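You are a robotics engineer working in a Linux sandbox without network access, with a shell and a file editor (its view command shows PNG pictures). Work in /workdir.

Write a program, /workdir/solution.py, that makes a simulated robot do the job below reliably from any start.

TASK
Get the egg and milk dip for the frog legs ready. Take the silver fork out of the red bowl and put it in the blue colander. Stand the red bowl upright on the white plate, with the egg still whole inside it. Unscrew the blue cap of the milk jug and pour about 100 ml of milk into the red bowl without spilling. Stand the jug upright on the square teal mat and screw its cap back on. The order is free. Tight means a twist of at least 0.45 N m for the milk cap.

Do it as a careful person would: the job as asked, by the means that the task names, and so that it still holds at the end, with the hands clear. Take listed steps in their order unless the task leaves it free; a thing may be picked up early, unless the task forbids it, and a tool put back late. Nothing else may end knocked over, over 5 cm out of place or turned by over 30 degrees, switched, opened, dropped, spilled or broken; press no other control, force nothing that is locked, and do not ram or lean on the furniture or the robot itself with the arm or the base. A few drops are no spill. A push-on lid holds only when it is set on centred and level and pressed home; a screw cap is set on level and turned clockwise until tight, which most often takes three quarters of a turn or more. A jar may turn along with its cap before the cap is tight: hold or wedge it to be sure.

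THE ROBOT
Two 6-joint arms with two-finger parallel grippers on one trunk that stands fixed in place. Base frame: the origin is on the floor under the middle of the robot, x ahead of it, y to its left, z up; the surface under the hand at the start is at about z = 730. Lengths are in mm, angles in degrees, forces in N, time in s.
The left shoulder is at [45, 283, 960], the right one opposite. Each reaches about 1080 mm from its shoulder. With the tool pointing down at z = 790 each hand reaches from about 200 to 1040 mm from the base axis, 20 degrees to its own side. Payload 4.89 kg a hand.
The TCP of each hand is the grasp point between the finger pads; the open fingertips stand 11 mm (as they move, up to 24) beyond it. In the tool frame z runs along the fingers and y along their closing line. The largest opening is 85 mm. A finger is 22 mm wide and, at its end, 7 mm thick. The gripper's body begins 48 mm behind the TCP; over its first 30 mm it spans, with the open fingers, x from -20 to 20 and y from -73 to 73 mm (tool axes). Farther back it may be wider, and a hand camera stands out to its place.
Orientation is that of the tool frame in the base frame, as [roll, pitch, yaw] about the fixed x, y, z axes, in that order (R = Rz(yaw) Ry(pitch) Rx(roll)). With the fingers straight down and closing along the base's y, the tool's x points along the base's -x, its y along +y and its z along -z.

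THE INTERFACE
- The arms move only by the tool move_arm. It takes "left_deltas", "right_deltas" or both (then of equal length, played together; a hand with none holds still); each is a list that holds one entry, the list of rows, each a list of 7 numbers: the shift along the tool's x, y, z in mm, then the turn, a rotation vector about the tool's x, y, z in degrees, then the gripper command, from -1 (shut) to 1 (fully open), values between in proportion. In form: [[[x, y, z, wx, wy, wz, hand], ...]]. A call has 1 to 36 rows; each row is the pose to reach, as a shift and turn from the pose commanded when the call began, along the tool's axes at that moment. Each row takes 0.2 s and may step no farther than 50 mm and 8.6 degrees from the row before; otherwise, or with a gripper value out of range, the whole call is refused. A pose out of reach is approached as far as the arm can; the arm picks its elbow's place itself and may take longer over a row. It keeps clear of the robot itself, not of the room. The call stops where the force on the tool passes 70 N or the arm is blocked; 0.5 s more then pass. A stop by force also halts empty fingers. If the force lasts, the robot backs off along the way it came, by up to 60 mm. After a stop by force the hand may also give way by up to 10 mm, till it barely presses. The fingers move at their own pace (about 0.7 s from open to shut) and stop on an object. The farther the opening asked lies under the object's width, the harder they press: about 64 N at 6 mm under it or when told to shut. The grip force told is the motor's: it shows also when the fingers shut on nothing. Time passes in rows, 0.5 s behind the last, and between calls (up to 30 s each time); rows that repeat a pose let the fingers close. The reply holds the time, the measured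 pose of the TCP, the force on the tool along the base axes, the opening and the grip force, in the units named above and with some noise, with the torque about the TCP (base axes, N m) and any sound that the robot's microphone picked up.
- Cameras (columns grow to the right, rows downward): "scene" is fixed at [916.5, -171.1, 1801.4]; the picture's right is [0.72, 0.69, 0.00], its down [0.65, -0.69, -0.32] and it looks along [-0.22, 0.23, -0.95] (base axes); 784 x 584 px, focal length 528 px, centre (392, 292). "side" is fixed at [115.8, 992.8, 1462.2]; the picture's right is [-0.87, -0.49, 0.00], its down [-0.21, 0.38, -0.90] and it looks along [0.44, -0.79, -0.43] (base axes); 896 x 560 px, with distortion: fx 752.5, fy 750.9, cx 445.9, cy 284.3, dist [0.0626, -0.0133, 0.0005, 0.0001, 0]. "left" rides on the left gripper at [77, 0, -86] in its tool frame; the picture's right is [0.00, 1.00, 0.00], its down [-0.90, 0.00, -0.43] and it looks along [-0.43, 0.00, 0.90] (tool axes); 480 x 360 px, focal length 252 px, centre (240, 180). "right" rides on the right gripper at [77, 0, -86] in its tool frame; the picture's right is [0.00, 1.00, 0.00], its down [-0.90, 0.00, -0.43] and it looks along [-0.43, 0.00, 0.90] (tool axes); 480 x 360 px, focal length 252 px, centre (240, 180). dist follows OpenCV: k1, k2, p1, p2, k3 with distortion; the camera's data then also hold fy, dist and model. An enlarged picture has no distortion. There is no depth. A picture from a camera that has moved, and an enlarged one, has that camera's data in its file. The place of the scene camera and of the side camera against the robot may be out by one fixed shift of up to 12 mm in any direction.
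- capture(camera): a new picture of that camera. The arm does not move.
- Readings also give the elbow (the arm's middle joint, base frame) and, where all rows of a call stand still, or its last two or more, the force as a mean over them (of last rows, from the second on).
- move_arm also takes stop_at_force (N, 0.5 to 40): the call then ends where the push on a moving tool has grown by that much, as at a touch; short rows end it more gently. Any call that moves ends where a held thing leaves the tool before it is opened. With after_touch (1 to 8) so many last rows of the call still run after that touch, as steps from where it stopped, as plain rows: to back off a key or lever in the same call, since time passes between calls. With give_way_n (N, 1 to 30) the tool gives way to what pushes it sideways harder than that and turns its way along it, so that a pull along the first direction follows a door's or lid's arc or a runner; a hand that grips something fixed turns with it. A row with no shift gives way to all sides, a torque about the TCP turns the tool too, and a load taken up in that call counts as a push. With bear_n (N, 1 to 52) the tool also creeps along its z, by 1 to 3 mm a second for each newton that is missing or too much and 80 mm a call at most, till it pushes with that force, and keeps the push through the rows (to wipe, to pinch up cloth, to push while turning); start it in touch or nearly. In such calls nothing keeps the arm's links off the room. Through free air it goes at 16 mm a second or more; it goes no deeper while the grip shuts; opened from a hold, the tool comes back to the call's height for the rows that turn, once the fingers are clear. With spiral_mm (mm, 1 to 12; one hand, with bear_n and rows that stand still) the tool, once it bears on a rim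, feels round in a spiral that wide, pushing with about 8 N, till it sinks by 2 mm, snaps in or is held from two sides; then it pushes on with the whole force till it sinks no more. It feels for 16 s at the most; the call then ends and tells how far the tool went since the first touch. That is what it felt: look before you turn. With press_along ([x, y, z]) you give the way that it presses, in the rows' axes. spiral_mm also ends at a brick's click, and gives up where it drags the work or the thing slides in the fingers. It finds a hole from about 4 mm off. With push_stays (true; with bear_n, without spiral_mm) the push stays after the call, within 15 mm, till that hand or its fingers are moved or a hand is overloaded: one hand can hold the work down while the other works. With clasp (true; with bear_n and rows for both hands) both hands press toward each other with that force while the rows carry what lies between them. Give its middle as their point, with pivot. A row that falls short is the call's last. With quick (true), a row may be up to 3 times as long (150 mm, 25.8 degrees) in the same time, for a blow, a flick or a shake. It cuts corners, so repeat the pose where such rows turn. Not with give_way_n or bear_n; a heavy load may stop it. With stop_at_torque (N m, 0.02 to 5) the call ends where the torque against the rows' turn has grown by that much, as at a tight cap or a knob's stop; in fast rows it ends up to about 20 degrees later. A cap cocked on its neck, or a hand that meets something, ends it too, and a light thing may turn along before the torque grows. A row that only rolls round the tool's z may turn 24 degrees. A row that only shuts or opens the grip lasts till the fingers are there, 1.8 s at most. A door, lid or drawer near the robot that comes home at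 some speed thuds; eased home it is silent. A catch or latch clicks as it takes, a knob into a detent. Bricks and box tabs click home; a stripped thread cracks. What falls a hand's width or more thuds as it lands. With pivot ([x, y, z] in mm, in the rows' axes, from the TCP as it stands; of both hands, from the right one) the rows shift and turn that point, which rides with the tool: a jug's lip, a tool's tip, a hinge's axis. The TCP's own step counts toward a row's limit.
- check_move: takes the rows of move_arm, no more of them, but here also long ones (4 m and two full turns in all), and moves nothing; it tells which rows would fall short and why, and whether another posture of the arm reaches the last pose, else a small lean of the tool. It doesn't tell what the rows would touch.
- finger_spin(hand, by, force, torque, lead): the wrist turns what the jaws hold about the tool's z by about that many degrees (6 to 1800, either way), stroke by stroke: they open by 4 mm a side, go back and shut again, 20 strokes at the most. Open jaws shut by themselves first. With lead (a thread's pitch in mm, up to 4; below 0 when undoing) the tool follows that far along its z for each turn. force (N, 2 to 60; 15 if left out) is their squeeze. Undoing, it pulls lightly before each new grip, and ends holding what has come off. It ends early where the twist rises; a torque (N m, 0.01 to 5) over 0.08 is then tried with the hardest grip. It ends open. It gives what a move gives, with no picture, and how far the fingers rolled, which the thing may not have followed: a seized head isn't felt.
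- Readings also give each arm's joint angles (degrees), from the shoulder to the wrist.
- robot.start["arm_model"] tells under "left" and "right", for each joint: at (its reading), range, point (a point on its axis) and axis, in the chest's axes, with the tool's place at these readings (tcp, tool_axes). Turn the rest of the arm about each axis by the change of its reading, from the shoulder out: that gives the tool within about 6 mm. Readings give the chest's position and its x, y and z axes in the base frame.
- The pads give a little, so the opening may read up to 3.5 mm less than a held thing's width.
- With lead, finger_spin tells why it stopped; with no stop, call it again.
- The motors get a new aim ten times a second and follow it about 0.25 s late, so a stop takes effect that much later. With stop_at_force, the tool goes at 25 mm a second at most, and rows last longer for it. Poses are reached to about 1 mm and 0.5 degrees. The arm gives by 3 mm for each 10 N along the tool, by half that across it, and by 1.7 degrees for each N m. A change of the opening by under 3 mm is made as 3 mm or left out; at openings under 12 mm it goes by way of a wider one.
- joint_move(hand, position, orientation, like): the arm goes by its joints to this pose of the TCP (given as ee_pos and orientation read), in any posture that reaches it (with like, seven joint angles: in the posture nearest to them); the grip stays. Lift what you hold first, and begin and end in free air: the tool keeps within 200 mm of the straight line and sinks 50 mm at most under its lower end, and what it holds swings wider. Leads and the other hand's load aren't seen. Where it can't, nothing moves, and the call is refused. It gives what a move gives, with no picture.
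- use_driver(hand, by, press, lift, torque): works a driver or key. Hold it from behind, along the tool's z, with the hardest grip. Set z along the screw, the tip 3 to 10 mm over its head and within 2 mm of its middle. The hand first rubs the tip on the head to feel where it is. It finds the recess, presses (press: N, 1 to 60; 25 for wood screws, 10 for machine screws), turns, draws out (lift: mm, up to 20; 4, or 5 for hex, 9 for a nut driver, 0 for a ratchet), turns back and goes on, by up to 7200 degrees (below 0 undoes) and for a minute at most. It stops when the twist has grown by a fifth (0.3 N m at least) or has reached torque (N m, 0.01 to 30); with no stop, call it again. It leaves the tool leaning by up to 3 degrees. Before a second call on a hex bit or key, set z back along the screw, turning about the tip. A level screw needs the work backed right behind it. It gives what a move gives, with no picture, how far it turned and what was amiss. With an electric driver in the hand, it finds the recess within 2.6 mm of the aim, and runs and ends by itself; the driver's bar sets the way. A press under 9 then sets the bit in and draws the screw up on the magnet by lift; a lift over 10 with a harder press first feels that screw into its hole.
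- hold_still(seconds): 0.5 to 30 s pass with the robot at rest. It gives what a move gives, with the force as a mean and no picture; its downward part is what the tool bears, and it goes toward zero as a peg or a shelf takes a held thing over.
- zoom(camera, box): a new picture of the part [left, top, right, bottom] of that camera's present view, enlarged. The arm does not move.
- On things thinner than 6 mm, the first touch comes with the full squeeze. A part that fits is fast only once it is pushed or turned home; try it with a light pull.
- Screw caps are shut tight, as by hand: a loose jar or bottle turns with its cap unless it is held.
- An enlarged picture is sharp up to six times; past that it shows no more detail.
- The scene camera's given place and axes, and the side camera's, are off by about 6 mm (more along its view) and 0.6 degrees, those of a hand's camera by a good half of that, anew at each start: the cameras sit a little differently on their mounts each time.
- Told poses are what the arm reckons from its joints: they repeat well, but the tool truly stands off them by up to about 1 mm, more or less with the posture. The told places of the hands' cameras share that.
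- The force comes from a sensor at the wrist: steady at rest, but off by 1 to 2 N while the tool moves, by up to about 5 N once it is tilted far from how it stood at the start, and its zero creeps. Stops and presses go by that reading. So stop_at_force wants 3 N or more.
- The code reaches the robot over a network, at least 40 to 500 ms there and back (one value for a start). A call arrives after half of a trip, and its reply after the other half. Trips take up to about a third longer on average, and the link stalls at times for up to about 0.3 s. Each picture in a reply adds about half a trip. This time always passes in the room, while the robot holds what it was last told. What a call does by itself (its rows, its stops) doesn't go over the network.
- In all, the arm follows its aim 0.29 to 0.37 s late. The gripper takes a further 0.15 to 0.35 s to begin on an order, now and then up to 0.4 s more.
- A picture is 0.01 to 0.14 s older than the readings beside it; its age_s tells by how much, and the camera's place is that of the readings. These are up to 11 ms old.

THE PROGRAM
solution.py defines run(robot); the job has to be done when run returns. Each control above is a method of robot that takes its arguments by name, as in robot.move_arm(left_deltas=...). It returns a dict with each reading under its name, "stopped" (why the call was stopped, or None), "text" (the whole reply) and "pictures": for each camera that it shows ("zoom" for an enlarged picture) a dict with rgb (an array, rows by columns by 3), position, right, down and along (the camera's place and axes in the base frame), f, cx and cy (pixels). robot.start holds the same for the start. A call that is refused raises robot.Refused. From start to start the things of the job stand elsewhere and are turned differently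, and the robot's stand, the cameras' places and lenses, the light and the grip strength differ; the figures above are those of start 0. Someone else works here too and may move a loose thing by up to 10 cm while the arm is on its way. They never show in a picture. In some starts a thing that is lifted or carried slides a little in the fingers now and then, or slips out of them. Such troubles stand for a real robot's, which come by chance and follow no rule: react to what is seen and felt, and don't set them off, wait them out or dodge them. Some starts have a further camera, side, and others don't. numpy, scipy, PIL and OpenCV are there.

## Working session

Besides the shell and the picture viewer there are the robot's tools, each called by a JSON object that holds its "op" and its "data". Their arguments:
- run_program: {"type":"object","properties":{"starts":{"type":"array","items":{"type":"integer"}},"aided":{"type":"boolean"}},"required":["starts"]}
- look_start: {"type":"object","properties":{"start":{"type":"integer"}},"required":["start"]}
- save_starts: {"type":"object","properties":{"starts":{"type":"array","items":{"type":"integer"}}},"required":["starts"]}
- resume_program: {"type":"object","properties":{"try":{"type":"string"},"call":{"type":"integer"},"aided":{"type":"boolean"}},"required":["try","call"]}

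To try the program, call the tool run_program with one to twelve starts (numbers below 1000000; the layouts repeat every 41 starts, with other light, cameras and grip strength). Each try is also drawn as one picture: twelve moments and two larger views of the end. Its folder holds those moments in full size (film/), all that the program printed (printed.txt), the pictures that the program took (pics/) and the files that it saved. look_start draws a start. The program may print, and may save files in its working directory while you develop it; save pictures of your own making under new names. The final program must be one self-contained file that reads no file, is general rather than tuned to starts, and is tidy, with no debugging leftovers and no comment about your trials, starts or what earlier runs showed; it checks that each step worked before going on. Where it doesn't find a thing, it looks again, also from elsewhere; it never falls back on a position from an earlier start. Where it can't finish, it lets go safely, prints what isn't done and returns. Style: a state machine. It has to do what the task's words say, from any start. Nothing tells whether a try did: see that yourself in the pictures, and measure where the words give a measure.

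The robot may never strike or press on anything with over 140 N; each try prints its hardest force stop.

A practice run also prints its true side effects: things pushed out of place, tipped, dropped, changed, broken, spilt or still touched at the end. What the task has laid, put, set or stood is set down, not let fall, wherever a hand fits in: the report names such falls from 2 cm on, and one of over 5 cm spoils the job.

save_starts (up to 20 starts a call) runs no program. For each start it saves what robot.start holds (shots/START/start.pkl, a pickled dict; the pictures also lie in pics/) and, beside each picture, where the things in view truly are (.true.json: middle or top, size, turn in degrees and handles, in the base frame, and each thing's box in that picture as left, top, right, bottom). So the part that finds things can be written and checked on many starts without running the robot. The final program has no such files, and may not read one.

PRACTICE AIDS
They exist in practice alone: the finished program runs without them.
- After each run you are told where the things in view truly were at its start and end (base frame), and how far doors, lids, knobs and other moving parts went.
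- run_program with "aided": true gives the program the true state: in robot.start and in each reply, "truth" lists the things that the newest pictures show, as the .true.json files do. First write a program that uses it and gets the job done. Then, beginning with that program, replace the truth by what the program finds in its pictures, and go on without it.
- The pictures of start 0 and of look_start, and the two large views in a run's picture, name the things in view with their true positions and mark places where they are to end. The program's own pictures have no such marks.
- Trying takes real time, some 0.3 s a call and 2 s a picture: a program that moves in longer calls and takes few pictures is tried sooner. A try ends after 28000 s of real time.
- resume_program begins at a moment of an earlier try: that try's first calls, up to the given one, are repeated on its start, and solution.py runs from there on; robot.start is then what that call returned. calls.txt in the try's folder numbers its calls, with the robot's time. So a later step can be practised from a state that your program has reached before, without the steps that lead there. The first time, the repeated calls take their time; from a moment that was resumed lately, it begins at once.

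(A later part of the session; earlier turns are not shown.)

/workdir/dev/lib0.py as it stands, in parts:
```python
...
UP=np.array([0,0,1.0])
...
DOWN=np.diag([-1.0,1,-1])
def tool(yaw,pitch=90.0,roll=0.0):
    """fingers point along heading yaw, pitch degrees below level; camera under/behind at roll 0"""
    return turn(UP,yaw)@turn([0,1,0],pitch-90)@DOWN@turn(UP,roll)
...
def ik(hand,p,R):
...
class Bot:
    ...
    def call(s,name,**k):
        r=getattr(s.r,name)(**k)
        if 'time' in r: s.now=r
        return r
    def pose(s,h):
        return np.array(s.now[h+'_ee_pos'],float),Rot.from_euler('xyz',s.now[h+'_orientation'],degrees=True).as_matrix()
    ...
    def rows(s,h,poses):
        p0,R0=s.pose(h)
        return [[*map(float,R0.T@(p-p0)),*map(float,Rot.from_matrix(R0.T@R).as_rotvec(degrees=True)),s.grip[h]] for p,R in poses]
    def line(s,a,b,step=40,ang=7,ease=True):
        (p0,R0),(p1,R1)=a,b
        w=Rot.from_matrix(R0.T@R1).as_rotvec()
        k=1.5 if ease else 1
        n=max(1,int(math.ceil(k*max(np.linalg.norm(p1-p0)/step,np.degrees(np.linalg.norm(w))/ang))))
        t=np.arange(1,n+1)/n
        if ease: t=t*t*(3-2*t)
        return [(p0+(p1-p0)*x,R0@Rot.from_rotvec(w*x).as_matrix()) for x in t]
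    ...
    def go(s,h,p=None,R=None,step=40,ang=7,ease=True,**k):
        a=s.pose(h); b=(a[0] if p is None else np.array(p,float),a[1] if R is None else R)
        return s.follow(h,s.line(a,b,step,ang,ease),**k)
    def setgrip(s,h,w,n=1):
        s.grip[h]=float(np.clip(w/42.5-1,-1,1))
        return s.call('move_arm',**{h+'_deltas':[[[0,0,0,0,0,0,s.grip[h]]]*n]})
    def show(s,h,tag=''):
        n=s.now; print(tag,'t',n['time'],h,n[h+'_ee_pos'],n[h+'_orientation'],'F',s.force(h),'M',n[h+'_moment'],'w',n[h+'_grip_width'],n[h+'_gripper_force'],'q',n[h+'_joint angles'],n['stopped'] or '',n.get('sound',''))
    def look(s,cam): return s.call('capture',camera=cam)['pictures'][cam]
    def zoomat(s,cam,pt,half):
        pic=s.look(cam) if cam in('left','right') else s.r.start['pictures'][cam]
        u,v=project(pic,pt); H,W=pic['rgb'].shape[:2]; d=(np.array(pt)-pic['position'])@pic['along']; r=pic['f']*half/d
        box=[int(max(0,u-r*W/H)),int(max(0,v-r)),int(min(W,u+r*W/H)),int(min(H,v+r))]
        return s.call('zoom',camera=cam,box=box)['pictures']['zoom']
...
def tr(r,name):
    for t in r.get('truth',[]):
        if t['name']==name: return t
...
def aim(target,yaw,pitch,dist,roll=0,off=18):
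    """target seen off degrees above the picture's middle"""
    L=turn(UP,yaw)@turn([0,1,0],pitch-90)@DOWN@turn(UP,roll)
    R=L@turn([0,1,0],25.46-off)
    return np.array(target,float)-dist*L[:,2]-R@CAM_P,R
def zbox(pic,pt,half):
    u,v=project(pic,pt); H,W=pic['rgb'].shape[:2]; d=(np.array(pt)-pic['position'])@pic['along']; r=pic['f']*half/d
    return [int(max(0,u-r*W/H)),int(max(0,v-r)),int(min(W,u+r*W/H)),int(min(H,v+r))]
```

View /workdir/v/a.png

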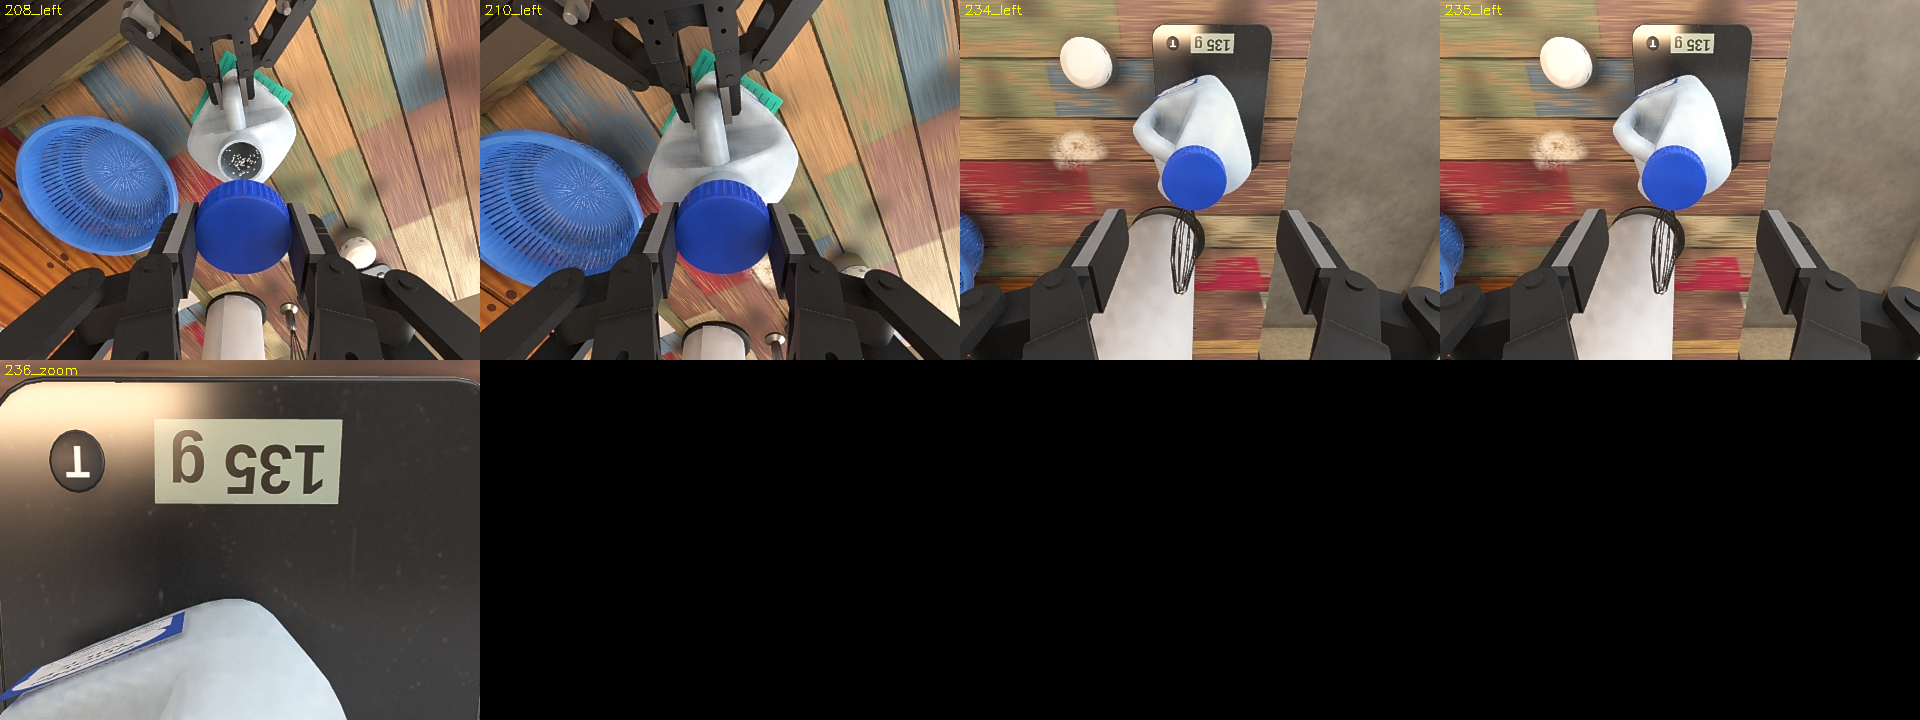

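```bash
cd /workdir/dev; cat > e6.py <<'E'
def run(robot):
    b=Bot(robot); S=robot.start; h='left'
    J=np.array(tr(S,'milk jug')['centre']); 
    yaw=math.degrees(math.atan2(J[1]-420,J[0]-60))+9
    R=tool(yaw,60); p=np.array([J[0],J[1],966])-R[:,2]*21+UP*3; print(ik(h,p,R))
    b.grip[h]=0.7
    b.go(h,p-R[:,2]*70,R); b.go(h,p,R,step=15); b.setgrip(h,0,2); b.show(h)
    b.go(h,p+UP*90,step=25); q=p+[-283,330,0]; b.go(h,p+[-200,0,90]); b.go(h,q+UP*90); b.go(h,q+UP*26,step=25)
    b.go(h,q,step=2,ease=False,stop_at_force=3); b.setgrip(h,75,2); b.go(h,b.pose(h)[0]-R[:,2]*60+UP*20)
    b.go(h,*aim(J+[-356,335,-105],20,75,420))
    b.zoomat(h,J+[-356,335,-105],60)
E
cat lib0.py e6.py > ../solution.py
```

```text
(no output)
```

{"op": "run_program", "data": {"starts": [0,1,2,3,4,5,6,7,9,41,82,123], "aided": true}}

```text
start 0: the program ran to its end; ended at 26 s after 13 calls; force stops 0; side effects: none; picture: runs/011_start0/film.png
truly, at the start (base frame, mm): fork middle [844.0, -195.0, 877.0], turned 85.0 degrees; colander middle [820.0, 91.0, 780.0], turned -90.0 degrees; red bowl middle [857.0, -220.0, 861.0], turned -90.0 degrees; dinner plate middle [461.0, -262.0, 742.0], turned -167.0 degrees; milk jug middle [856.0, 282.0, 854.0], turned -66.0 degrees; silicone trivet middle [578.0, 98.0, 732.0], turned 120.0 degrees; milk cap middle [856.0, 282.0, 973.0], turned -66.0 degrees; heat knob middle [585.0, -390.0, 772.0], turned to 0.0 degrees (shut 0.0, open 240.0); dial middle [510.0, 450.0, 778.0], turned to 0.0 degrees (shut 0.0, open 355.0); cast iron skillet middle [857.0, -179.0, 844.0], turned 73.0 degrees
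truly, at the end (base frame, mm): fork middle [844.0, -195.0, 877.0], turned 85.0 degrees; colander middle [820.0, 91.0, 780.0], turned -90.0 degrees; red bowl middle [857.0, -220.0, 861.0], turned -90.0 degrees; dinner plate middle [461.0, -262.0, 742.0], turned -167.0 degrees; milk jug middle [574.0, 612.0, 872.0], turned -66.0 degrees; silicone trivet middle [578.0, 98.0, 732.0], turned 120.0 degrees; milk cap middle [574.0, 612.0, 991.0], turned -66.0 degrees; standing whisk middle [715.0, 584.0, 851.0], turned -90.0 degrees; kitchen scale tare button middle [484.0, 565.0, 749.0], slid to -0.0 (shut 0.0, open 2.0); dial middle [510.0, 450.0, 778.0], turned to 0.0 degrees (shut 0.0, open 355.0); kitchen scale middle [570.0, 620.0, 739.0], turned -90.0 degrees; kitchen timer middle [510.0, 450.0, 747.0], turned -90.0 degrees; paper towel roll middle [838.0, 527.0, 880.0], turned -90.0 degrees; heat knob middle [585.0, -390.0, 772.0], turned to 0.0 degrees (shut 0.0, open 240.0); cast iron skillet middle [857.0, -179.0, 844.0], turned 73.0 degrees
truly, parts that move: heat knob turns from 0 (shut) to 240 (open) degrees: 0 at the start, 0 to 0 on the way, 0 at the end; dial turns from 0 (shut) to 355 (open) degrees: 0 at the start, 0 to 0 on the way, 0 at the end; kitchen scale tare button slides from 0 (shut) to 2 (open) mm: -0 at the start, -0 to -0 on the way, -0 at the end
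[  0.17951501  32.20419279  83.9596637  146.16223078  89.67204916
  -0.56804302]
 t 8.0 left [845.9, 282.0, 987.4] [179.9, 29.9, 179.2] F [ 0.1  -0.01  0.85] M [-0.07, 0.05, -0.02] w 42.8 62.6 q [0.2, 32.3, 0.0, 83.8, 146.0, 89.8, -0.5]  
STOP left stopped in row 7 (left hand): the force on the tool changed by as much as was asked; the commanded pose now lies on the row's line, as far along as the tool got

start 1: the program ran to its end; ended at 27 s after 13 calls; force stops 0; side effects: none; picture: runs/011_start1/film.png
truly, at the start (base frame, mm): fork middle [894.0, -295.0, 877.0], turned 85.0 degrees; colander middle [870.0, -9.0, 780.0], turned -90.0 degrees; red bowl middle [907.0, -320.0, 861.0], turned -90.0 degrees; dinner plate middle [416.0, 60.0, 742.0], turned -12.0 degrees; milk jug middle [906.0, 182.0, 854.0], turned -66.0 degrees; silicone trivet middle [662.0, 110.0, 732.0], turned -80.0 degrees; dial middle [560.0, 350.0, 778.0], turned to 0.0 degrees (shut 0.0, open 355.0)
truly, at the end (base frame, mm): fork middle [894.0, -295.0, 877.0], turned 85.0 degrees; colander middle [870.0, -9.0, 780.0], turned -90.0 degrees; red bowl middle [907.0, -320.0, 861.0], turned -90.0 degrees; dinner plate middle [416.0, 60.0, 742.0], turned -12.0 degrees; milk jug middle [623.0, 512.0, 872.0], turned -66.0 degrees; silicone trivet middle [662.0, 110.0, 732.0], turned -80.0 degrees; milk cap middle [623.0, 512.0, 991.0], turned -66.0 degrees; standing whisk middle [765.0, 484.0, 851.0], turned -90.0 degrees; kitchen scale tare button middle [534.0, 465.0, 749.0], slid to -0.0 (shut 0.0, open 2.0); dial middle [560.0, 350.0, 778.0], turned to 0.0 degrees (shut 0.0, open 355.0); kitchen scale middle [620.0, 520.0, 739.0], turned -90.0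 degrees; kitchen timer middle [560.0, 350.0, 747.0], turned -90.0 degrees; paper towel roll middle [888.0, 427.0, 880.0], turned -90.0 degrees
truly, parts that move: dial turns from 0 (shut) to 355 (open) degrees: 0 at the start, 0 to 0 on the way, 0 at the end; kitchen scale tare button slides from 0 (shut) to 2 (open) mm: -0 at the start, -0 to -0 on the way, -0 at the end
[  6.98322912  41.45543675  68.18537391 139.64053382  90.13533402
   0.2344065 ]
 t 8.3 left [895.9, 182.9, 987.8] [180.0, 30.0, 173.3] F [ 0.    0.29 -0.41] M [-0.12, 0.01, -0.05] w 42.8 66.9 q [7.0, 41.5, 0.0, 68.0, 139.5, 90.2, 0.3]  
STOP left stopped in row 7 (left hand): the force on the tool changed by as much as was asked; the commanded pose now lies on the row's line, as far along as the tool got

start 2: the program ran to its end; ended at 26 s after 13 calls; force stops 0; side effects: none; picture: runs/011_start2/film.png
truly, at the start (base frame, mm): fork middle [845.0, -195.0, 877.0], turned 85.0 degrees; colander middle [820.0, 91.0, 780.0], turned -90.0 degrees; red bowl middle [857.0, -220.0, 861.0], turned -90.0 degrees; dinner plate middle [360.0, 152.0, 742.0], turned -74.0 degrees; milk jug middle [856.0, 282.0, 854.0], turned -66.0 degrees; silicone trivet middle [576.0, 60.0, 732.0], turned -17.0 degrees; heat knob middle [585.0, -390.0, 772.0], turned to 0.0 degrees (shut 0.0, open 240.0); cast iron skillet middle [857.0, -179.0, 844.0], turned 73.0 degrees; hot plate middle [770.0, -275.0, 774.0], turned -90.0 degrees
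truly, at the end (base frame, mm): fork middle [845.0, -195.0, 877.0], turned 85.0 degrees; colander middle [820.0, 91.0, 780.0], turned -90.0 degrees; red bowl middle [857.0, -220.0, 861.0], turned -90.0 degrees; dinner plate middle [360.0, 152.0, 742.0], turned -74.0 degrees; milk jug middle [573.0, 612.0, 872.0], turned -66.0 degrees; silicone trivet middle [576.0, 60.0, 732.0], turned -17.0 degrees; milk cap middle [573.0, 612.0, 991.0], turned -66.0 degrees; standing whisk middle [715.0, 584.0, 851.0], turned -90.0 degrees; kitchen scale tare button middle [484.0, 565.0, 749.0], slid to -0.0 (shut 0.0, open 2.0); dial middle [510.0, 450.0, 778.0], turned to 0.0 degrees (shut 0.0, open 355.0); kitchen scale middle [570.0, 620.0, 739.0], turned -90.0 degrees; kitchen timer middle [510.0, 450.0, 747.0], turned -90.0 degrees; paper towel roll middle [837.0, 527.0, 880.0], turned -90.0 degrees; heat knob middle [585.0, -390.0, 772.0], turned to 0.0 degrees (shut 0.0, open 240.0); cast iron skillet middle [857.0, -179.0, 844.0], turned 73.0 degrees; hot plate middle [770.0, -275.0, 774.0], turned -90.0 degrees
truly, parts that move: heat knob turns from 0 (shut) to 240 (open) degrees: 0 at the start, 0 to 0 on the way, 0 at the end; dial turns from 0 (shut) to 355 (open) degrees: 0 at the start, 0 to 0 on the way, 0 at the end; kitchen scale tare button slides from 0 (shut) to 2 (open) mm: -0 at the start, -0 to -0 on the way, -0 at the end
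[  0.17951501  32.20419279  83.9596637  146.16223078  89.67204916
  -0.56804302]
 t 8.0 left [845.6, 281.6, 987.2] [-179.7, 30.1, 179.0] F [0.07 0.42 0.3 ] M [-0.06, 0.04, -0.08] w 42.9 58.5 q [0.1, 32.2, 0.0, 84.1, 146.3, 89.2, -0.8]  
STOP left stopped in row 7 (left hand): the force on the tool changed by as much as was asked; the commanded pose now lies on the row's line, as far along as the tool got

start 3: the program ran to its end; ended at 26 s after 13 calls; force stops 0; side effects: none; picture: runs/011_start3/film.png
truly, at the start (base frame, mm): fork middle [945.0, -345.0, 877.0], turned 85.0 degrees; colander middle [920.0, -59.0, 780.0], turned -90.0 degrees; red bowl middle [957.0, -370.0, 861.0], turned -90.0 degrees; dinner plate middle [466.0, -193.0, 742.0], turned 53.0 degrees; milk jug middle [956.0, 132.0, 854.0], turned -66.0 degrees; silicone trivet middle [611.0, 33.0, 732.0], turned 171.0 degrees; dial middle [610.0, 300.0, 778.0], turned to 0.0 degrees (shut 0.0, open 355.0); kitchen timer middle [610.0, 300.0, 747.0], turned -90.0 degrees
truly, at the end (base frame, mm): fork middle [945.0, -345.0, 877.0], turned 85.0 degrees; colander middle [920.0, -59.0, 780.0], turned -90.0 degrees; red bowl middle [957.0, -370.0, 861.0], turned -90.0 degrees; dinner plate middle [466.0, -193.0, 742.0], turned 53.0 degrees; milk jug middle [674.0, 462.0, 872.0], turned -66.0 degrees; silicone trivet middle [611.0, 33.0, 732.0], turned 171.0 degrees; milk cap middle [674.0, 461.0, 991.0], turned -66.0 degrees; standing whisk middle [815.0, 434.0, 851.0], turned -90.0 degrees; kitchen scale tare button middle [584.0, 415.0, 749.0], slid to -0.0 (shut 0.0, open 2.0); dial middle [610.0, 300.0, 778.0], turned to 0.0 degrees (shut 0.0, open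 355.0); kitchen scale middle [670.0, 470.0, 739.0], turned -90.0 degrees; kitchen timer middle [610.0, 300.0, 747.0], turned -90.0 degrees; paper towel roll middle [937.0, 377.0, 880.0], turned -90.0 degrees
truly, parts that move: dial turns from 0 (shut) to 355 (open) degrees: 0 at the start, 0 to 0 on the way, 0 at the end; kitchen scale tare button slides from 0 (shut) to 2 (open) mm: -0 at the start, -0 to -0 on the way, -0 at the end
[  9.76717338  50.98143014  50.91354228 131.89157437  90.474126
   0.82125718]
 t 8.9 left [945.7, 133.7, 988.0] [-180.0, 30.0, 171.2] F [-0.28 -1.43 -1.99] M [0.21, -0.19, 0.06] w 42.8 60.4 q [9.8, 51.0, 0.0, 50.8, 131.8, 90.5, 0.9]  
STOP left stopped in row 6 (left hand): the force on the tool changed by as much as was asked; the commanded pose now lies on the row's line, as far along as the tool got

start 4: the program ran to its end; ended at 29 s after 13 calls; force stops 0; side effects: none; picture: runs/011_start4/film.png
truly, at the start (base frame, mm): fork middle [894.0, -295.0, 877.0], turned 85.0 degrees; colander middle [870.0, -9.0, 780.0], turned -90.0 degrees; red bowl middle [907.0, -320.0, 861.0], turned -90.0 degrees; dinner plate middle [371.0, -207.0, 742.0], turned -91.0 degrees; milk jug middle [906.0, 182.0, 854.0], turned -66.0 degrees; silicone trivet middle [535.0, 186.0, 732.0], turned 99.0 degrees; dial middle [560.0, 350.0, 778.0], turned to 0.0 degrees (shut 0.0, open 355.0); milk cap middle [906.0, 182.0, 973.0], turned -66.0 degrees; heat knob middle [635.0, -490.0, 772.0], turned to 0.0 degrees (shut 0.0, open 240.0); cast iron skillet middle [907.0, -279.0, 844.0], turned 73.0 degrees; kitchen timer middle [560.0, 350.0, 747.0], turned -90.0 degrees
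truly, at the end (base frame, mm): fork middle [894.0, -295.0, 877.0], turned 85.0 degrees; colander middle [870.0, -9.0, 780.0], turned -90.0 degrees; red bowl middle [907.0, -320.0, 861.0], turned -90.0 degrees; dinner plate middle [371.0, -207.0, 742.0], turned -91.0 degrees; milk jug middle [622.0, 510.0, 872.0], turned -66.0 degrees; silicone trivet middle [535.0, 186.0, 732.0], turned 99.0 degrees; milk cap middle [622.0, 510.0, 991.0], turned -66.0 degrees; standing whisk middle [765.0, 484.0, 851.0], turned -90.0 degrees; kitchen scale tare button middle [534.0, 465.0, 749.0], slid to -0.0 (shut 0.0, open 2.0); dial middle [560.0, 350.0, 778.0], turned to 0.0 degrees (shut 0.0, open 355.0); kitchen scale middle [620.0, 520.0, 739.0], turned -90.0 degrees; kitchen timer middle [560.0, 350.0, 747.0], turned -90.0 degrees; paper towel roll middle [888.0, 427.0, 880.0], turned -90.0 degrees; heat knob middle [635.0, -490.0, 772.0], turned to 0.0 degrees (shut 0.0, open 240.0); cast iron skillet middle [907.0, -279.0, 844.0], turned 73.0 degrees
truly, parts that move: dial turns from 0 (shut) to 355 (open) degrees: 0 at the start, 0 to 0 on the way, 0 at the end; heat knob turns from 0 (shut) to 240 (open) degrees: 0 at the start, 0 to 0 on the way, 0 at the end; kitchen scale tare button slides from 0 (shut) to 2 (open) mm: -0 at the start, -0 to -0 on the way, -0 at the end
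[  6.98322912  41.45543675  68.18537391 139.64053382  90.13533402
   0.2344065 ]
 t 8.9 left [895.5, 183.0, 988.2] [-180.0, 30.1, 173.3] F [ 1.23 -0.04  0.25] M [-0.07, 0.15, 0.03] w 42.8 59.2 q [7.0, 41.4, 0.0, 68.3, 139.8, 90.2, 0.3]  
STOP left stopped in row 6 (left hand): the force on the tool changed by as much as was asked; the commanded pose now lies on the row's line, as far along as the tool got

start 5: the program ran to its end; ended at 27 s after 13 calls; force stops 0; side effects: none; picture: runs/011_start5/film.png
truly, at the start (base frame, mm): fork middle [844.0, -245.0, 877.0], turned 85.0 degrees; colander middle [820.0, 41.0, 780.0], turned -90.0 degrees; red bowl middle [857.0, -270.0, 861.0], turned -90.0 degrees; dinner plate middle [427.0, -144.0, 742.0], turned -7.0 degrees; milk jug middle [856.0, 232.0, 854.0], turned -66.0 degrees; silicone trivet middle [397.0, 162.0, 732.0], turned 37.0 degrees; milk cap middle [856.0, 232.0, 973.0], turned -66.0 degrees
truly, at the end (base frame, mm): fork middle [844.0, -245.0, 877.0], turned 85.0 degrees; colander middle [820.0, 41.0, 780.0], turned -90.0 degrees; red bowl middle [857.0, -270.0, 861.0], turned -90.0 degrees; dinner plate middle [427.0, -144.0, 742.0], turned -7.0 degrees; milk jug middle [574.0, 562.0, 872.0], turned -66.0 degrees; silicone trivet middle [397.0, 162.0, 732.0], turned 37.0 degrees; milk cap middle [574.0, 562.0, 991.0], turned -66.0 degrees; standing whisk middle [715.0, 534.0, 851.0], turned -90.0 degrees; kitchen scale tare button middle [484.0, 515.0, 749.0], slid to -0.0 (shut 0.0, open 2.0); dial middle [510.0, 400.0, 778.0], turned to 0.0 degrees (shut 0.0, open 355.0); kitchen scale middle [570.0, 570.0, 739.0], turned -90.0 degrees; kitchen timer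 middle [510.0, 400.0, 747.0], turned -90.0 degrees; paper towel roll middle [838.0, 477.0, 880.0], turned -90.0 degrees
truly, parts that move: dial turns from 0 (shut) to 355 (open) degrees: 0 at the start, 0 to 0 on the way, 0 at the end; kitchen scale tare button slides from 0 (shut) to 2 (open) mm: -0 at the start, -0 to -0 on the way, -0 at the end
[  3.77548847  33.45476246  81.89311771 145.34688508  89.74341974
  -0.44441747]
 t 8.0 left [845.8, 232.7, 987.3] [-179.9, 29.9, 175.4] F [-0.28 -0.58  0.13] M [0.07, -0.01, 0.05] w 42.9 57.8 q [3.7, 33.4, 0.0, 81.8, 145.1, 89.5, -0.7]  
STOP left stopped in row 7 (left hand): the force on the tool changed by as much as was asked; the commanded pose now lies on the row's line, as far along as the tool got

start 6: the program ran to its end; ended at 24 s after 13 calls; force stops 0; side effects: none; picture: runs/011_start6/film.png
truly, at the start (base frame, mm): fork middle [844.0, -245.0, 877.0], turned 85.0 degrees; colander middle [820.0, 41.0, 780.0], turned -90.0 degrees; red bowl middle [857.0, -270.0, 861.0], turned -90.0 degrees; dinner plate middle [368.0, -95.0, 742.0], turned -93.0 degrees; milk jug middle [856.0, 232.0, 854.0], turned -66.0 degrees; silicone trivet middle [588.0, 153.0, 732.0], turned -12.0 degrees; milk cap middle [856.0, 232.0, 973.0], turned -66.0 degrees
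truly, at the end (base frame, mm): fork middle [844.0, -245.0, 877.0], turned 85.0 degrees; colander middle [820.0, 41.0, 780.0], turned -90.0 degrees; red bowl middle [857.0, -270.0, 861.0], turned -90.0 degrees; dinner plate middle [368.0, -95.0, 742.0], turned -93.0 degrees; milk jug middle [573.0, 562.0, 872.0], turned -66.0 degrees; silicone trivet middle [588.0, 153.0, 732.0], turned -12.0 degrees; milk cap middle [573.0, 562.0, 991.0], turned -66.0 degrees; standing whisk middle [715.0, 534.0, 851.0], turned -90.0 degrees; kitchen scale tare button middle [484.0, 515.0, 749.0], slid to -0.0 (shut 0.0, open 2.0); dial middle [510.0, 400.0, 778.0], turned to 0.0 degrees (shut 0.0, open 355.0); kitchen scale middle [570.0, 570.0, 739.0], turned -90.0 degrees; kitchen timer middle [510.0, 400.0, 747.0], turned -90.0 degrees; paper towel roll middle [838.0, 477.0, 880.0], turned -90.0 degrees
truly, parts that move: dial turns from 0 (shut) to 355 (open) degrees: 0 at the start, 0 to 0 on the way, 0 at the end; kitchen scale tare button slides from 0 (shut) to 2 (open) mm: -0 at the start, -0 to -0 on the way, -0 at the end
[  3.77548847  33.45476246  81.89311771 145.34688508  89.74341974
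  -0.44441747]
 t 8.2 left [845.4, 232.7, 987.7] [179.9, 30.0, 175.7] F [-1.12 -0.62  0.77] M [0.03, -0.04, -0.01] w 42.9 59.5 q [3.8, 33.4, 0.0, 81.9, 145.4, 89.8, -0.5]  
STOP left stopped in row 6 (left hand): the force on the tool changed by as much as was asked; the commanded pose now lies on the row's line, as far along as the tool got

start 7: the program ran to its end; ended at 26 s after 13 calls; force stops 0; side effects: none; picture: runs/011_start7/film.png
truly, at the start (base frame, mm): fork middle [844.0, -245.0, 877.0], turned 85.0 degrees; colander middle [820.0, 41.0, 780.0], turned -90.0 degrees; red bowl middle [857.0, -270.0, 861.0], turned -90.0 degrees; dinner plate middle [372.0, -43.0, 742.0], turned 170.0 degrees; milk jug middle [856.0, 232.0, 854.0], turned -66.0 degrees; silicone trivet middle [412.0, 198.0, 732.0], turned -123.0 degrees; milk cap middle [856.0, 232.0, 973.0], turned -66.0 degrees
truly, at the end (base frame, mm): fork middle [844.0, -245.0, 877.0], turned 85.0 degrees; colander middle [820.0, 41.0, 780.0], turned -90.0 degrees; red bowl middle [857.0, -270.0, 861.0], turned -90.0 degrees; dinner plate middle [372.0, -43.0, 742.0], turned 170.0 degrees; milk jug middle [573.0, 562.0, 872.0], turned -66.0 degrees; silicone trivet middle [412.0, 198.0, 732.0], turned -123.0 degrees; milk cap middle [573.0, 562.0, 991.0], turned -66.0 degrees; standing whisk middle [715.0, 534.0, 851.0], turned -90.0 degrees; kitchen scale tare button middle [484.0, 515.0, 749.0], slid to -0.0 (shut 0.0, open 2.0); dial middle [510.0, 400.0, 778.0], turned to 0.0 degrees (shut 0.0, open 355.0); kitchen scale middle [570.0, 570.0, 739.0], turned -90.0 degrees; kitchen timer middle [510.0, 400.0, 747.0], turned -90.0 degrees; paper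 towel roll middle [838.0, 477.0, 880.0], turned -90.0 degrees
truly, parts that move: dial turns from 0 (shut) to 355 (open) degrees: 0 at the start, 0 to 0 on the way, 0 at the end; kitchen scale tare button slides from 0 (shut) to 2 (open) mm: -0 at the start, -0 to -0 on the way, -0 at the end
[  3.77548847  33.45476246  81.89311771 145.34688508  89.74341974
  -0.44441747]
 t 8.4 left [845.2, 232.6, 987.4] [180.0, 30.0, 175.7] F [0.13 0.79 0.11] M [-0.14, 0.05, -0.07] w 42.8 53.7 q [3.8, 33.4, 0.0, 81.9, 145.4, 89.8, -0.4]  
STOP left stopped in row 6 (left hand): the force on the tool changed by as much as was asked; the commanded pose now lies on the row's line, as far along as the tool got

start 9: the program ran to its end; ended at 27 s after 13 calls; force stops 0; side effects: none; picture: runs/011_start9/film.png
truly, at the start (base frame, mm): fork middle [894.0, -245.0, 877.0], turned 85.0 degrees; colander middle [870.0, 41.0, 780.0], turned -90.0 degrees; red bowl middle [907.0, -270.0, 861.0], turned -90.0 degrees; dinner plate middle [433.0, -73.0, 742.0], turned 87.0 degrees; milk jug middle [906.0, 232.0, 854.0], turned -66.0 degrees; silicone trivet middle [366.0, 206.0, 732.0], turned -168.0 degrees; dial middle [560.0, 400.0, 778.0], turned to 0.0 degrees (shut 0.0, open 355.0); kitchen timer middle [560.0, 400.0, 747.0], turned -90.0 degrees; milk cap middle [906.0, 232.0, 973.0], turned -66.0 degrees
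truly, at the end (base frame, mm): fork middle [894.0, -245.0, 877.0], turned 85.0 degrees; colander middle [870.0, 41.0, 780.0], turned -90.0 degrees; red bowl middle [907.0, -270.0, 861.0], turned -90.0 degrees; dinner plate middle [433.0, -73.0, 742.0], turned 87.0 degrees; milk jug middle [624.0, 562.0, 872.0], turned -66.0 degrees; silicone trivet middle [366.0, 206.0, 732.0], turned -168.0 degrees; milk cap middle [624.0, 562.0, 991.0], turned -66.0 degrees; standing whisk middle [765.0, 534.0, 851.0], turned -90.0 degrees; kitchen scale tare button middle [534.0, 515.0, 749.0], slid to -0.0 (shut 0.0, open 2.0); dial middle [560.0, 400.0, 778.0], turned to 0.0 degrees (shut 0.0, open 355.0); kitchen scale middle [620.0, 570.0, 739.0], turned -90.0 degrees; kitchen timer middle [560.0, 400.0, 747.0], turned -90.0 degrees; paper towel roll middle [888.0, 477.0, 880.0], turned -90.0 degrees
truly, parts that move: dial turns from 0 (shut) to 355 (open) degrees: 0 at the start, 0 to 0 on the way, 0 at the end; kitchen scale tare button slides from 0 (shut) to 2 (open) mm: -0 at the start, -0 to -0 on the way, -0 at the end
[3.65310091e+00 3.97826672e+01 7.11168190e+01 1.40899428e+02
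 9.00621466e+01 1.07641109e-01]
 t 9.0 left [895.3, 232.1, 987.0] [179.6, 29.9, 176.0] F [-0.45  0.87  0.26] M [-0.11, -0.06, -0.06] w 42.9 50.4 q [3.7, 39.8, 0.0, 71.0, 140.7, 90.3, -0.3]  
STOP left stopped in row 7 (left hand): the force on the tool changed by as much as was asked; the commanded pose now lies on the row's line, as far along as the tool got

start 41: the program ran to its end; ended at 29 s after 13 calls; force stops 0; side effects: none; picture: runs/011_start41/film.png
truly, at the start (base frame, mm): fork middle [844.0, -195.0, 877.0], turned 85.0 degrees; colander middle [820.0, 91.0, 780.0], turned -90.0 degrees; red bowl middle [857.0, -220.0, 861.0], turned -90.0 degrees; dinner plate middle [461.0, -262.0, 742.0], turned -167.0 degrees; milk jug middle [856.0, 282.0, 854.0], turned -66.0 degrees; silicone trivet middle [578.0, 98.0, 732.0], turned 120.0 degrees; heat knob middle [585.0, -390.0, 772.0], turned to 0.0 degrees (shut 0.0, open 240.0)
truly, at the end (base frame, mm): fork middle [844.0, -195.0, 877.0], turned 85.0 degrees; colander middle [820.0, 91.0, 780.0], turned -90.0 degrees; red bowl middle [857.0, -220.0, 861.0], turned -90.0 degrees; dinner plate middle [461.0, -262.0, 742.0], turned -167.0 degrees; milk jug middle [574.0, 611.0, 872.0], turned -66.0 degrees; silicone trivet middle [578.0, 98.0, 732.0], turned 120.0 degrees; milk cap middle [574.0, 611.0, 991.0], turned -66.0 degrees; standing whisk middle [715.0, 584.0, 851.0], turned -90.0 degrees; kitchen scale tare button middle [484.0, 565.0, 749.0], slid to -0.0 (shut 0.0, open 2.0); dial middle [510.0, 450.0, 778.0], turned to 0.0 degrees (shut 0.0, open 355.0); kitchen scale middle [570.0, 620.0, 739.0], turned -90.0 degrees; kitchen timer middle [510.0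, 450.0, 747.0], turned -90.0 degrees; paper towel roll middle [838.0, 527.0, 880.0], turned -90.0 degrees; heat knob middle [585.0, -390.0, 772.0], turned to 0.0 degrees (shut 0.0, open 240.0)
truly, parts that move: heat knob turns from 0 (shut) to 240 (open) degrees: 0 at the start, 0 to 0 on the way, 0 at the end; dial turns from 0 (shut) to 355 (open) degrees: 0 at the start, 0 to 0 on the way, 0 at the end; kitchen scale tare button slides from 0 (shut) to 2 (open) mm: -0 at the start, -0 to -0 on the way, -0 at the end
[  0.17951501  32.20419279  83.9596637  146.16223078  89.67204916
  -0.56804302]
 t 9.3 left [845.0, 281.8, 987.3] [180.0, 30.1, 179.2] F [0.81 1.29 0.83] M [-0.06, 0.13, -0.12] w 42.9 59.6 q [0.2, 32.1, 0.0, 84.2, 146.3, 89.7, -0.6]  
STOP left stopped in row 6 (left hand): the force on the tool changed by as much as was asked; the commanded pose now lies on the row's line, as far along as the tool got

start 82: the program ran to its end; ended at 28 s after 13 calls; force stops 0; side effects: none; picture: runs/011_start82/film.png
truly, at the start (base frame, mm): fork middle [844.0, -195.0, 877.0], turned 85.0 degrees; colander middle [820.0, 91.0, 780.0], turned -90.0 degrees; red bowl middle [857.0, -220.0, 861.0], turned -90.0 degrees; dinner plate middle [461.0, -262.0, 742.0], turned -167.0 degrees; milk jug middle [856.0, 282.0, 854.0], turned -66.0 degrees; silicone trivet middle [578.0, 98.0, 732.0], turned 120.0 degrees; milk cap middle [856.0, 282.0, 973.0], turned -66.0 degrees; dial middle [510.0, 450.0, 778.0], turned to 0.0 degrees (shut 0.0, open 355.0)
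truly, at the end (base frame, mm): fork middle [844.0, -195.0, 877.0], turned 85.0 degrees; colander middle [820.0, 91.0, 780.0], turned -90.0 degrees; red bowl middle [857.0, -220.0, 861.0], turned -90.0 degrees; dinner plate middle [461.0, -262.0, 742.0], turned -167.0 degrees; milk jug middle [574.0, 611.0, 872.0], turned -66.0 degrees; silicone trivet middle [578.0, 98.0, 732.0], turned 120.0 degrees; milk cap middle [574.0, 611.0, 991.0], turned -66.0 degrees; standing whisk middle [715.0, 584.0, 851.0], turned -90.0 degrees; kitchen scale tare button middle [484.0, 565.0, 749.0], slid to -0.0 (shut 0.0, open 2.0); dial middle [510.0, 450.0, 778.0], turned to 0.0 degrees (shut 0.0, open 355.0); kitchen scale middle [570.0, 620.0, 739.0], turned -90.0 degrees; kitchen timer middle [510.0, 450.0, 747.0], turned -90.0 degrees; paper towel roll middle [838.0, 527.0, 880.0], turned -90.0 degrees
truly, parts that move: dial turns from 0 (shut) to 355 (open) degrees: 0 at the start, 0 to 0 on the way, 0 at the end; kitchen scale tare button slides from 0 (shut) to 2 (open) mm: -0 at the start, -0 to -0 on the way, -0 at the end
[  0.17951501  32.20419279  83.9596637  146.16223078  89.67204916
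  -0.56804302]
 t 8.3 left [845.8, 282.1, 987.9] [-179.9, 30.2, 179.2] F [0.27 0.49 0.5 ] M [-0.08, 0.11, -0.07] w 42.7 59.3 q [0.2, 32.2, 0.0, 84.1, 146.4, 89.6, -0.6]  
STOP left stopped in row 7 (left hand): the force on the tool changed by as much as was asked; the commanded pose now lies on the row's line, as far along as the tool got

start 123: the program ran to its end; ended at 24 s after 13 calls; force stops 0; side effects: none; picture: runs/011_start123/film.png
truly, at the start (base frame, mm): fork middle [844.0, -195.0, 877.0], turned 85.0 degrees; colander middle [820.0, 91.0, 780.0], turned -90.0 degrees; red bowl middle [857.0, -220.0, 861.0], turned -90.0 degrees; dinner plate middle [461.0, -262.0, 742.0], turned -167.0 degrees; milk jug middle [856.0, 282.0, 854.0], turned -66.0 degrees; silicone trivet middle [578.0, 98.0, 732.0], turned 120.0 degrees; milk cap middle [856.0, 282.0, 973.0], turned -66.0 degrees
truly, at the end (base frame, mm): fork middle [844.0, -195.0, 877.0], turned 85.0 degrees; colander middle [820.0, 91.0, 780.0], turned -90.0 degrees; red bowl middle [857.0, -220.0, 861.0], turned -90.0 degrees; dinner plate middle [461.0, -262.0, 742.0], turned -167.0 degrees; milk jug middle [573.0, 611.0, 872.0], turned -66.0 degrees; silicone trivet middle [578.0, 98.0, 732.0], turned 120.0 degrees; milk cap middle [573.0, 611.0, 991.0], turned -66.0 degrees; standing whisk middle [715.0, 584.0, 851.0], turned -90.0 degrees; kitchen scale tare button middle [484.0, 565.0, 749.0], slid to -0.0 (shut 0.0, open 2.0); dial middle [510.0, 450.0, 778.0], turned to 0.0 degrees (shut 0.0, open 355.0); kitchen scale middle [570.0, 620.0, 739.0], turned -90.0 degrees; kitchen timer middle [510.0, 450.0, 747.0], turned -90.0 degrees; paper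 towel roll middle [838.0, 527.0, 880.0], turned -90.0 degrees
truly, parts that move: dial turns from 0 (shut) to 355 (open) degrees: 0 at the start, 0 to 0 on the way, 0 at the end; kitchen scale tare button slides from 0 (shut) to 2 (open) mm: -0 at the start, -0 to -0 on the way, -0 at the end
[  0.17951501  32.20419279  83.9596637  146.16223078  89.67204916
  -0.56804302]
 t 7.4 left [845.9, 281.7, 987.0] [-179.8, 30.2, 179.0] F [1.35 1.04 1.82] M [-0.08, 0.31, -0.06] w 42.9 56.0 q [0.1, 32.2, 0.0, 84.1, 146.5, 89.3, -0.8]  
STOP left stopped in row 7 (left hand): the force on the tool changed by as much as was asked; the commanded pose now lies on the row's line, as far along as the tool got
```

```bash
cd /workdir/runs; for s in 0 1 2 3 4 5 6 7 9 41 82 123; do cp $(ls 011_start$s/pics/*_zoom.png | tail -1) /workdir/v/w$s.png; done; cd ../v; ../dev/sh a 6 0.45 w0.png w1.png w2.png w3.png w4.png w5.png w6.png w7.png w9.png w41.png w82.png w123.png
```

```text
(no output)
```

View /workdir/v/a.png

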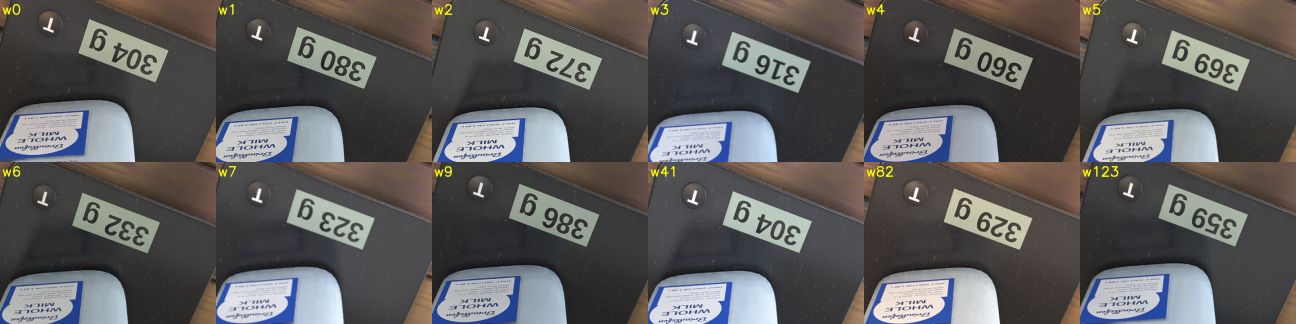

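```bash
cd /workdir/dev
cat > e7.py <<'E'
def run(robot):
    b=Bot(robot); S=robot.start; out=[]
    def both(pl,pr):
        a=b.line(b.pose('left'),pl); c=b.line(b.pose('right'),pr); n=max(len(a),len(c)); a+=[a[-1]]*(n-len(a)); c+=[c[-1]]*(n-len(c))
        for i in range(0,n,36): b.call('move_arm',left_deltas=[b.rows('left',a[i:i+36])],right_deltas=[b.rows('right',c[i:i+36])])
    def snap(h,tag,pt=None,half=0):
        p=b.look(h); 
        if pt is not None: p=b.call('zoom',camera=h,box=zbox(p,pt,half))['pictures']['zoom']
        out.append((tag,h,p,b.pose(h)))
    for yaw,pitch,d in[(-75,80,400),(0,60,420),(75,80,400),(0,88,330)]:
        both(aim([480,250,730],yaw,pitch,d,off=15),aim([480,-250,730],yaw,pitch,d,off=15)); snap('left','cal'); snap('right','cal')
    B=np.array(tr(S,'red bowl')['centre']); C=np.array(tr(S,'colander')['centre']); J=np.array(tr(S,'milk jug')['centre']); P=np.array(tr(S,'dinner plate')['centre'])
    for pitch,d in[(65,300),(35,330)]:
        b.go('right',*aim(B,0,pitch,d)); snap('right','bowl',B,90)
    b.go('right',[400,-400,1150],DOWN)
    for yaw,pitch,d in[(-10,62,300),(-45,62,300),(20,62,300)]:
        b.go('left',*aim(J+UP*90,yaw,pitch,d)); snap('left','jug',J+UP*90,90)
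    for pitch,d in[(60,380),(25,420)]:
        b.go('left',*aim(C,-25,pitch,d)); snap('left','col',C,130)
    b.go('left',[450,350,1150],DOWN)
    for pitch,d in[(80,330),(40,330)]:
        b.go('right',*aim(P,60,pitch,d)); snap('right','plate',P,110)
    pickle.dump((out,S['truth']),open('views.pkl','wb'))
E
cat lib0.py e7.py > ../solution.py
```

```text
(no output)
```

{"op": "run_program", "data": {"starts": [0,5,9], "aided": true}}

```text
start 0: the program ran to its end; ended at 61 s after 41 calls; force stops 0; side effects: none; picture: runs/012_start0/film.png
truly, at the start (base frame, mm): fork middle [844.0, -195.0, 877.0], turned 85.0 degrees; colander middle [820.0, 91.0, 780.0], turned -90.0 degrees; red bowl middle [857.0, -220.0, 861.0], turned -90.0 degrees; dinner plate middle [461.0, -262.0, 742.0], turned -167.0 degrees; milk jug middle [856.0, 282.0, 854.0], turned -66.0 degrees; silicone trivet middle [578.0, 98.0, 732.0], turned 120.0 degrees; milk cap middle [856.0, 282.0, 973.0], turned -66.0 degrees; heat knob middle [585.0, -390.0, 772.0], turned to 0.0 degrees (shut 0.0, open 240.0); dial middle [510.0, 450.0, 778.0], turned to 0.0 degrees (shut 0.0, open 355.0); cast iron skillet middle [857.0, -179.0, 844.0], turned 73.0 degrees
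truly, at the end (base frame, mm): fork middle [844.0, -195.0, 877.0], turned 85.0 degrees; colander middle [820.0, 91.0, 780.0], turned -90.0 degrees; red bowl middle [857.0, -220.0, 861.0], turned -90.0 degrees; dinner plate middle [461.0, -262.0, 742.0], turned -167.0 degrees; milk jug middle [856.0, 282.0, 854.0], turned -66.0 degrees; silicone trivet middle [578.0, 98.0, 732.0], turned 120.0 degrees; tongs middle [285.0, -365.0, 745.0], turned -90.0 degrees; heat knob middle [585.0, -390.0, 772.0], turned to 0.0 degrees (shut 0.0, open 240.0); hot plate plug middle [500.0, -612.0, 812.0], turned 180.0 degrees; hot plate cord middle [618.0, -562.0, 740.0]; dial middle [510.0, 450.0, 778.0], turned to 0.0 degrees (shut 0.0, open 355.0); kitchen timer middle [510.0, 450.0, 747.0], turned -90.0 degrees; hot plate middle [770.0, -275.0, 774.0], turned -90.0 degrees; milk cap middle [856.0, 282.0, 973.0], turned -66.0 degrees
truly, parts that move: heat knob turns from 0 (shut) to 240 (open) degrees: 0 at the start, 0 to 0 on the way, 0 at the end; dial turns from 0 (shut) to 355 (open) degrees: 0 at the start, 0 to 0 on the way, 0 at the end; kitchen scale tare button slides from 0 (shut) to 2 (open) mm: -0 at the start, -0 to -0 on the way, -0 at the end

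start 5: the program ran to its end; ended at 63 s after 41 calls; force stops 0; side effects: none; picture: runs/012_start5/film.png
truly, at the start (base frame, mm): fork middle [844.0, -245.0, 877.0], turned 85.0 degrees; colander middle [820.0, 41.0, 780.0], turned -90.0 degrees; red bowl middle [857.0, -270.0, 861.0], turned -90.0 degrees; dinner plate middle [427.0, -144.0, 742.0], turned -7.0 degrees; milk jug middle [856.0, 232.0, 854.0], turned -66.0 degrees; silicone trivet middle [397.0, 162.0, 732.0], turned 37.0 degrees; milk cap middle [856.0, 232.0, 973.0], turned -66.0 degrees
truly, at the end (base frame, mm): fork middle [844.0, -245.0, 877.0], turned 85.0 degrees; colander middle [820.0, 41.0, 780.0], turned -90.0 degrees; red bowl middle [857.0, -270.0, 861.0], turned -90.0 degrees; dinner plate middle [427.0, -144.0, 742.0], turned -7.0 degrees; milk jug middle [856.0, 232.0, 854.0], turned -66.0 degrees; silicone trivet middle [397.0, 162.0, 732.0], turned 37.0 degrees; tongs middle [285.0, -415.0, 745.0], turned -90.0 degrees; heat knob middle [585.0, -440.0, 772.0], turned to 0.0 degrees (shut 0.0, open 240.0); dial middle [510.0, 400.0, 778.0], turned to 0.0 degrees (shut 0.0, open 355.0); kitchen timer middle [510.0, 400.0, 747.0], turned -90.0 degrees; kitchen scale tare button middle [484.0, 515.0, 749.0], slid to -0.0 (shut 0.0, open 2.0); hot plate plug middle [500.0, -662.0, 812.0], turned 180.0 degrees; standing whisk middle [715.0, 534.0, 851.0], turned -90.0 degrees; hot plate middle [770.0, -325.0, 774.0], turned -90.0 degrees
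truly, parts that move: dial turns from 0 (shut) to 355 (open) degrees: 0 at the start, 0 to 0 on the way, 0 at the end; heat knob turns from 0 (shut) to 240 (open) degrees: 0 at the start, 0 to 0 on the way, 0 at the end; kitchen scale tare button slides from 0 (shut) to 2 (open) mm: -0 at the start, -0 to -0 on the way, -0 at the end

start 9: the program ran to its end; ended at 62 s after 41 calls; force stops 0; side effects: none; picture: runs/012_start9/film.png
truly, at the start (base frame, mm): fork middle [894.0, -245.0, 877.0], turned 85.0 degrees; colander middle [870.0, 41.0, 780.0], turned -90.0 degrees; red bowl middle [907.0, -270.0, 861.0], turned -90.0 degrees; dinner plate middle [433.0, -73.0, 742.0], turned 87.0 degrees; milk jug middle [906.0, 232.0, 854.0], turned -66.0 degrees; silicone trivet middle [366.0, 206.0, 732.0], turned -168.0 degrees; dial middle [560.0, 400.0, 778.0], turned to 0.0 degrees (shut 0.0, open 355.0); kitchen timer middle [560.0, 400.0, 747.0], turned -90.0 degrees; milk cap middle [906.0, 232.0, 973.0], turned -66.0 degrees
truly, at the end (base frame, mm): fork middle [894.0, -245.0, 877.0], turned 85.0 degrees; colander middle [870.0, 41.0, 780.0], turned -90.0 degrees; red bowl middle [907.0, -270.0, 861.0], turned -90.0 degrees; dinner plate middle [433.0, -73.0, 742.0], turned 87.0 degrees; milk jug middle [906.0, 232.0, 854.0], turned -66.0 degrees; silicone trivet middle [366.0, 206.0, 732.0], turned -168.0 degrees; tongs middle [335.0, -415.0, 745.0], turned -90.0 degrees; dial middle [560.0, 400.0, 778.0], turned to 0.0 degrees (shut 0.0, open 355.0); heat knob middle [635.0, -440.0, 772.0], turned to 0.0 degrees (shut 0.0, open 240.0); kitchen timer middle [560.0, 400.0, 747.0], turned -90.0 degrees
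truly, parts that move: dial turns from 0 (shut) to 355 (open) degrees: 0 at the start, 0 to 0 on the way, 0 at the end; heat knob turns from 0 (shut) to 240 (open) degrees: 0 at the start, 0 to 0 on the way, 0 at the end; kitchen scale tare button slides from 0 (shut) to 2 (open) mm: -0 at the start, -0 to -0 on the way, -0 at the end
```

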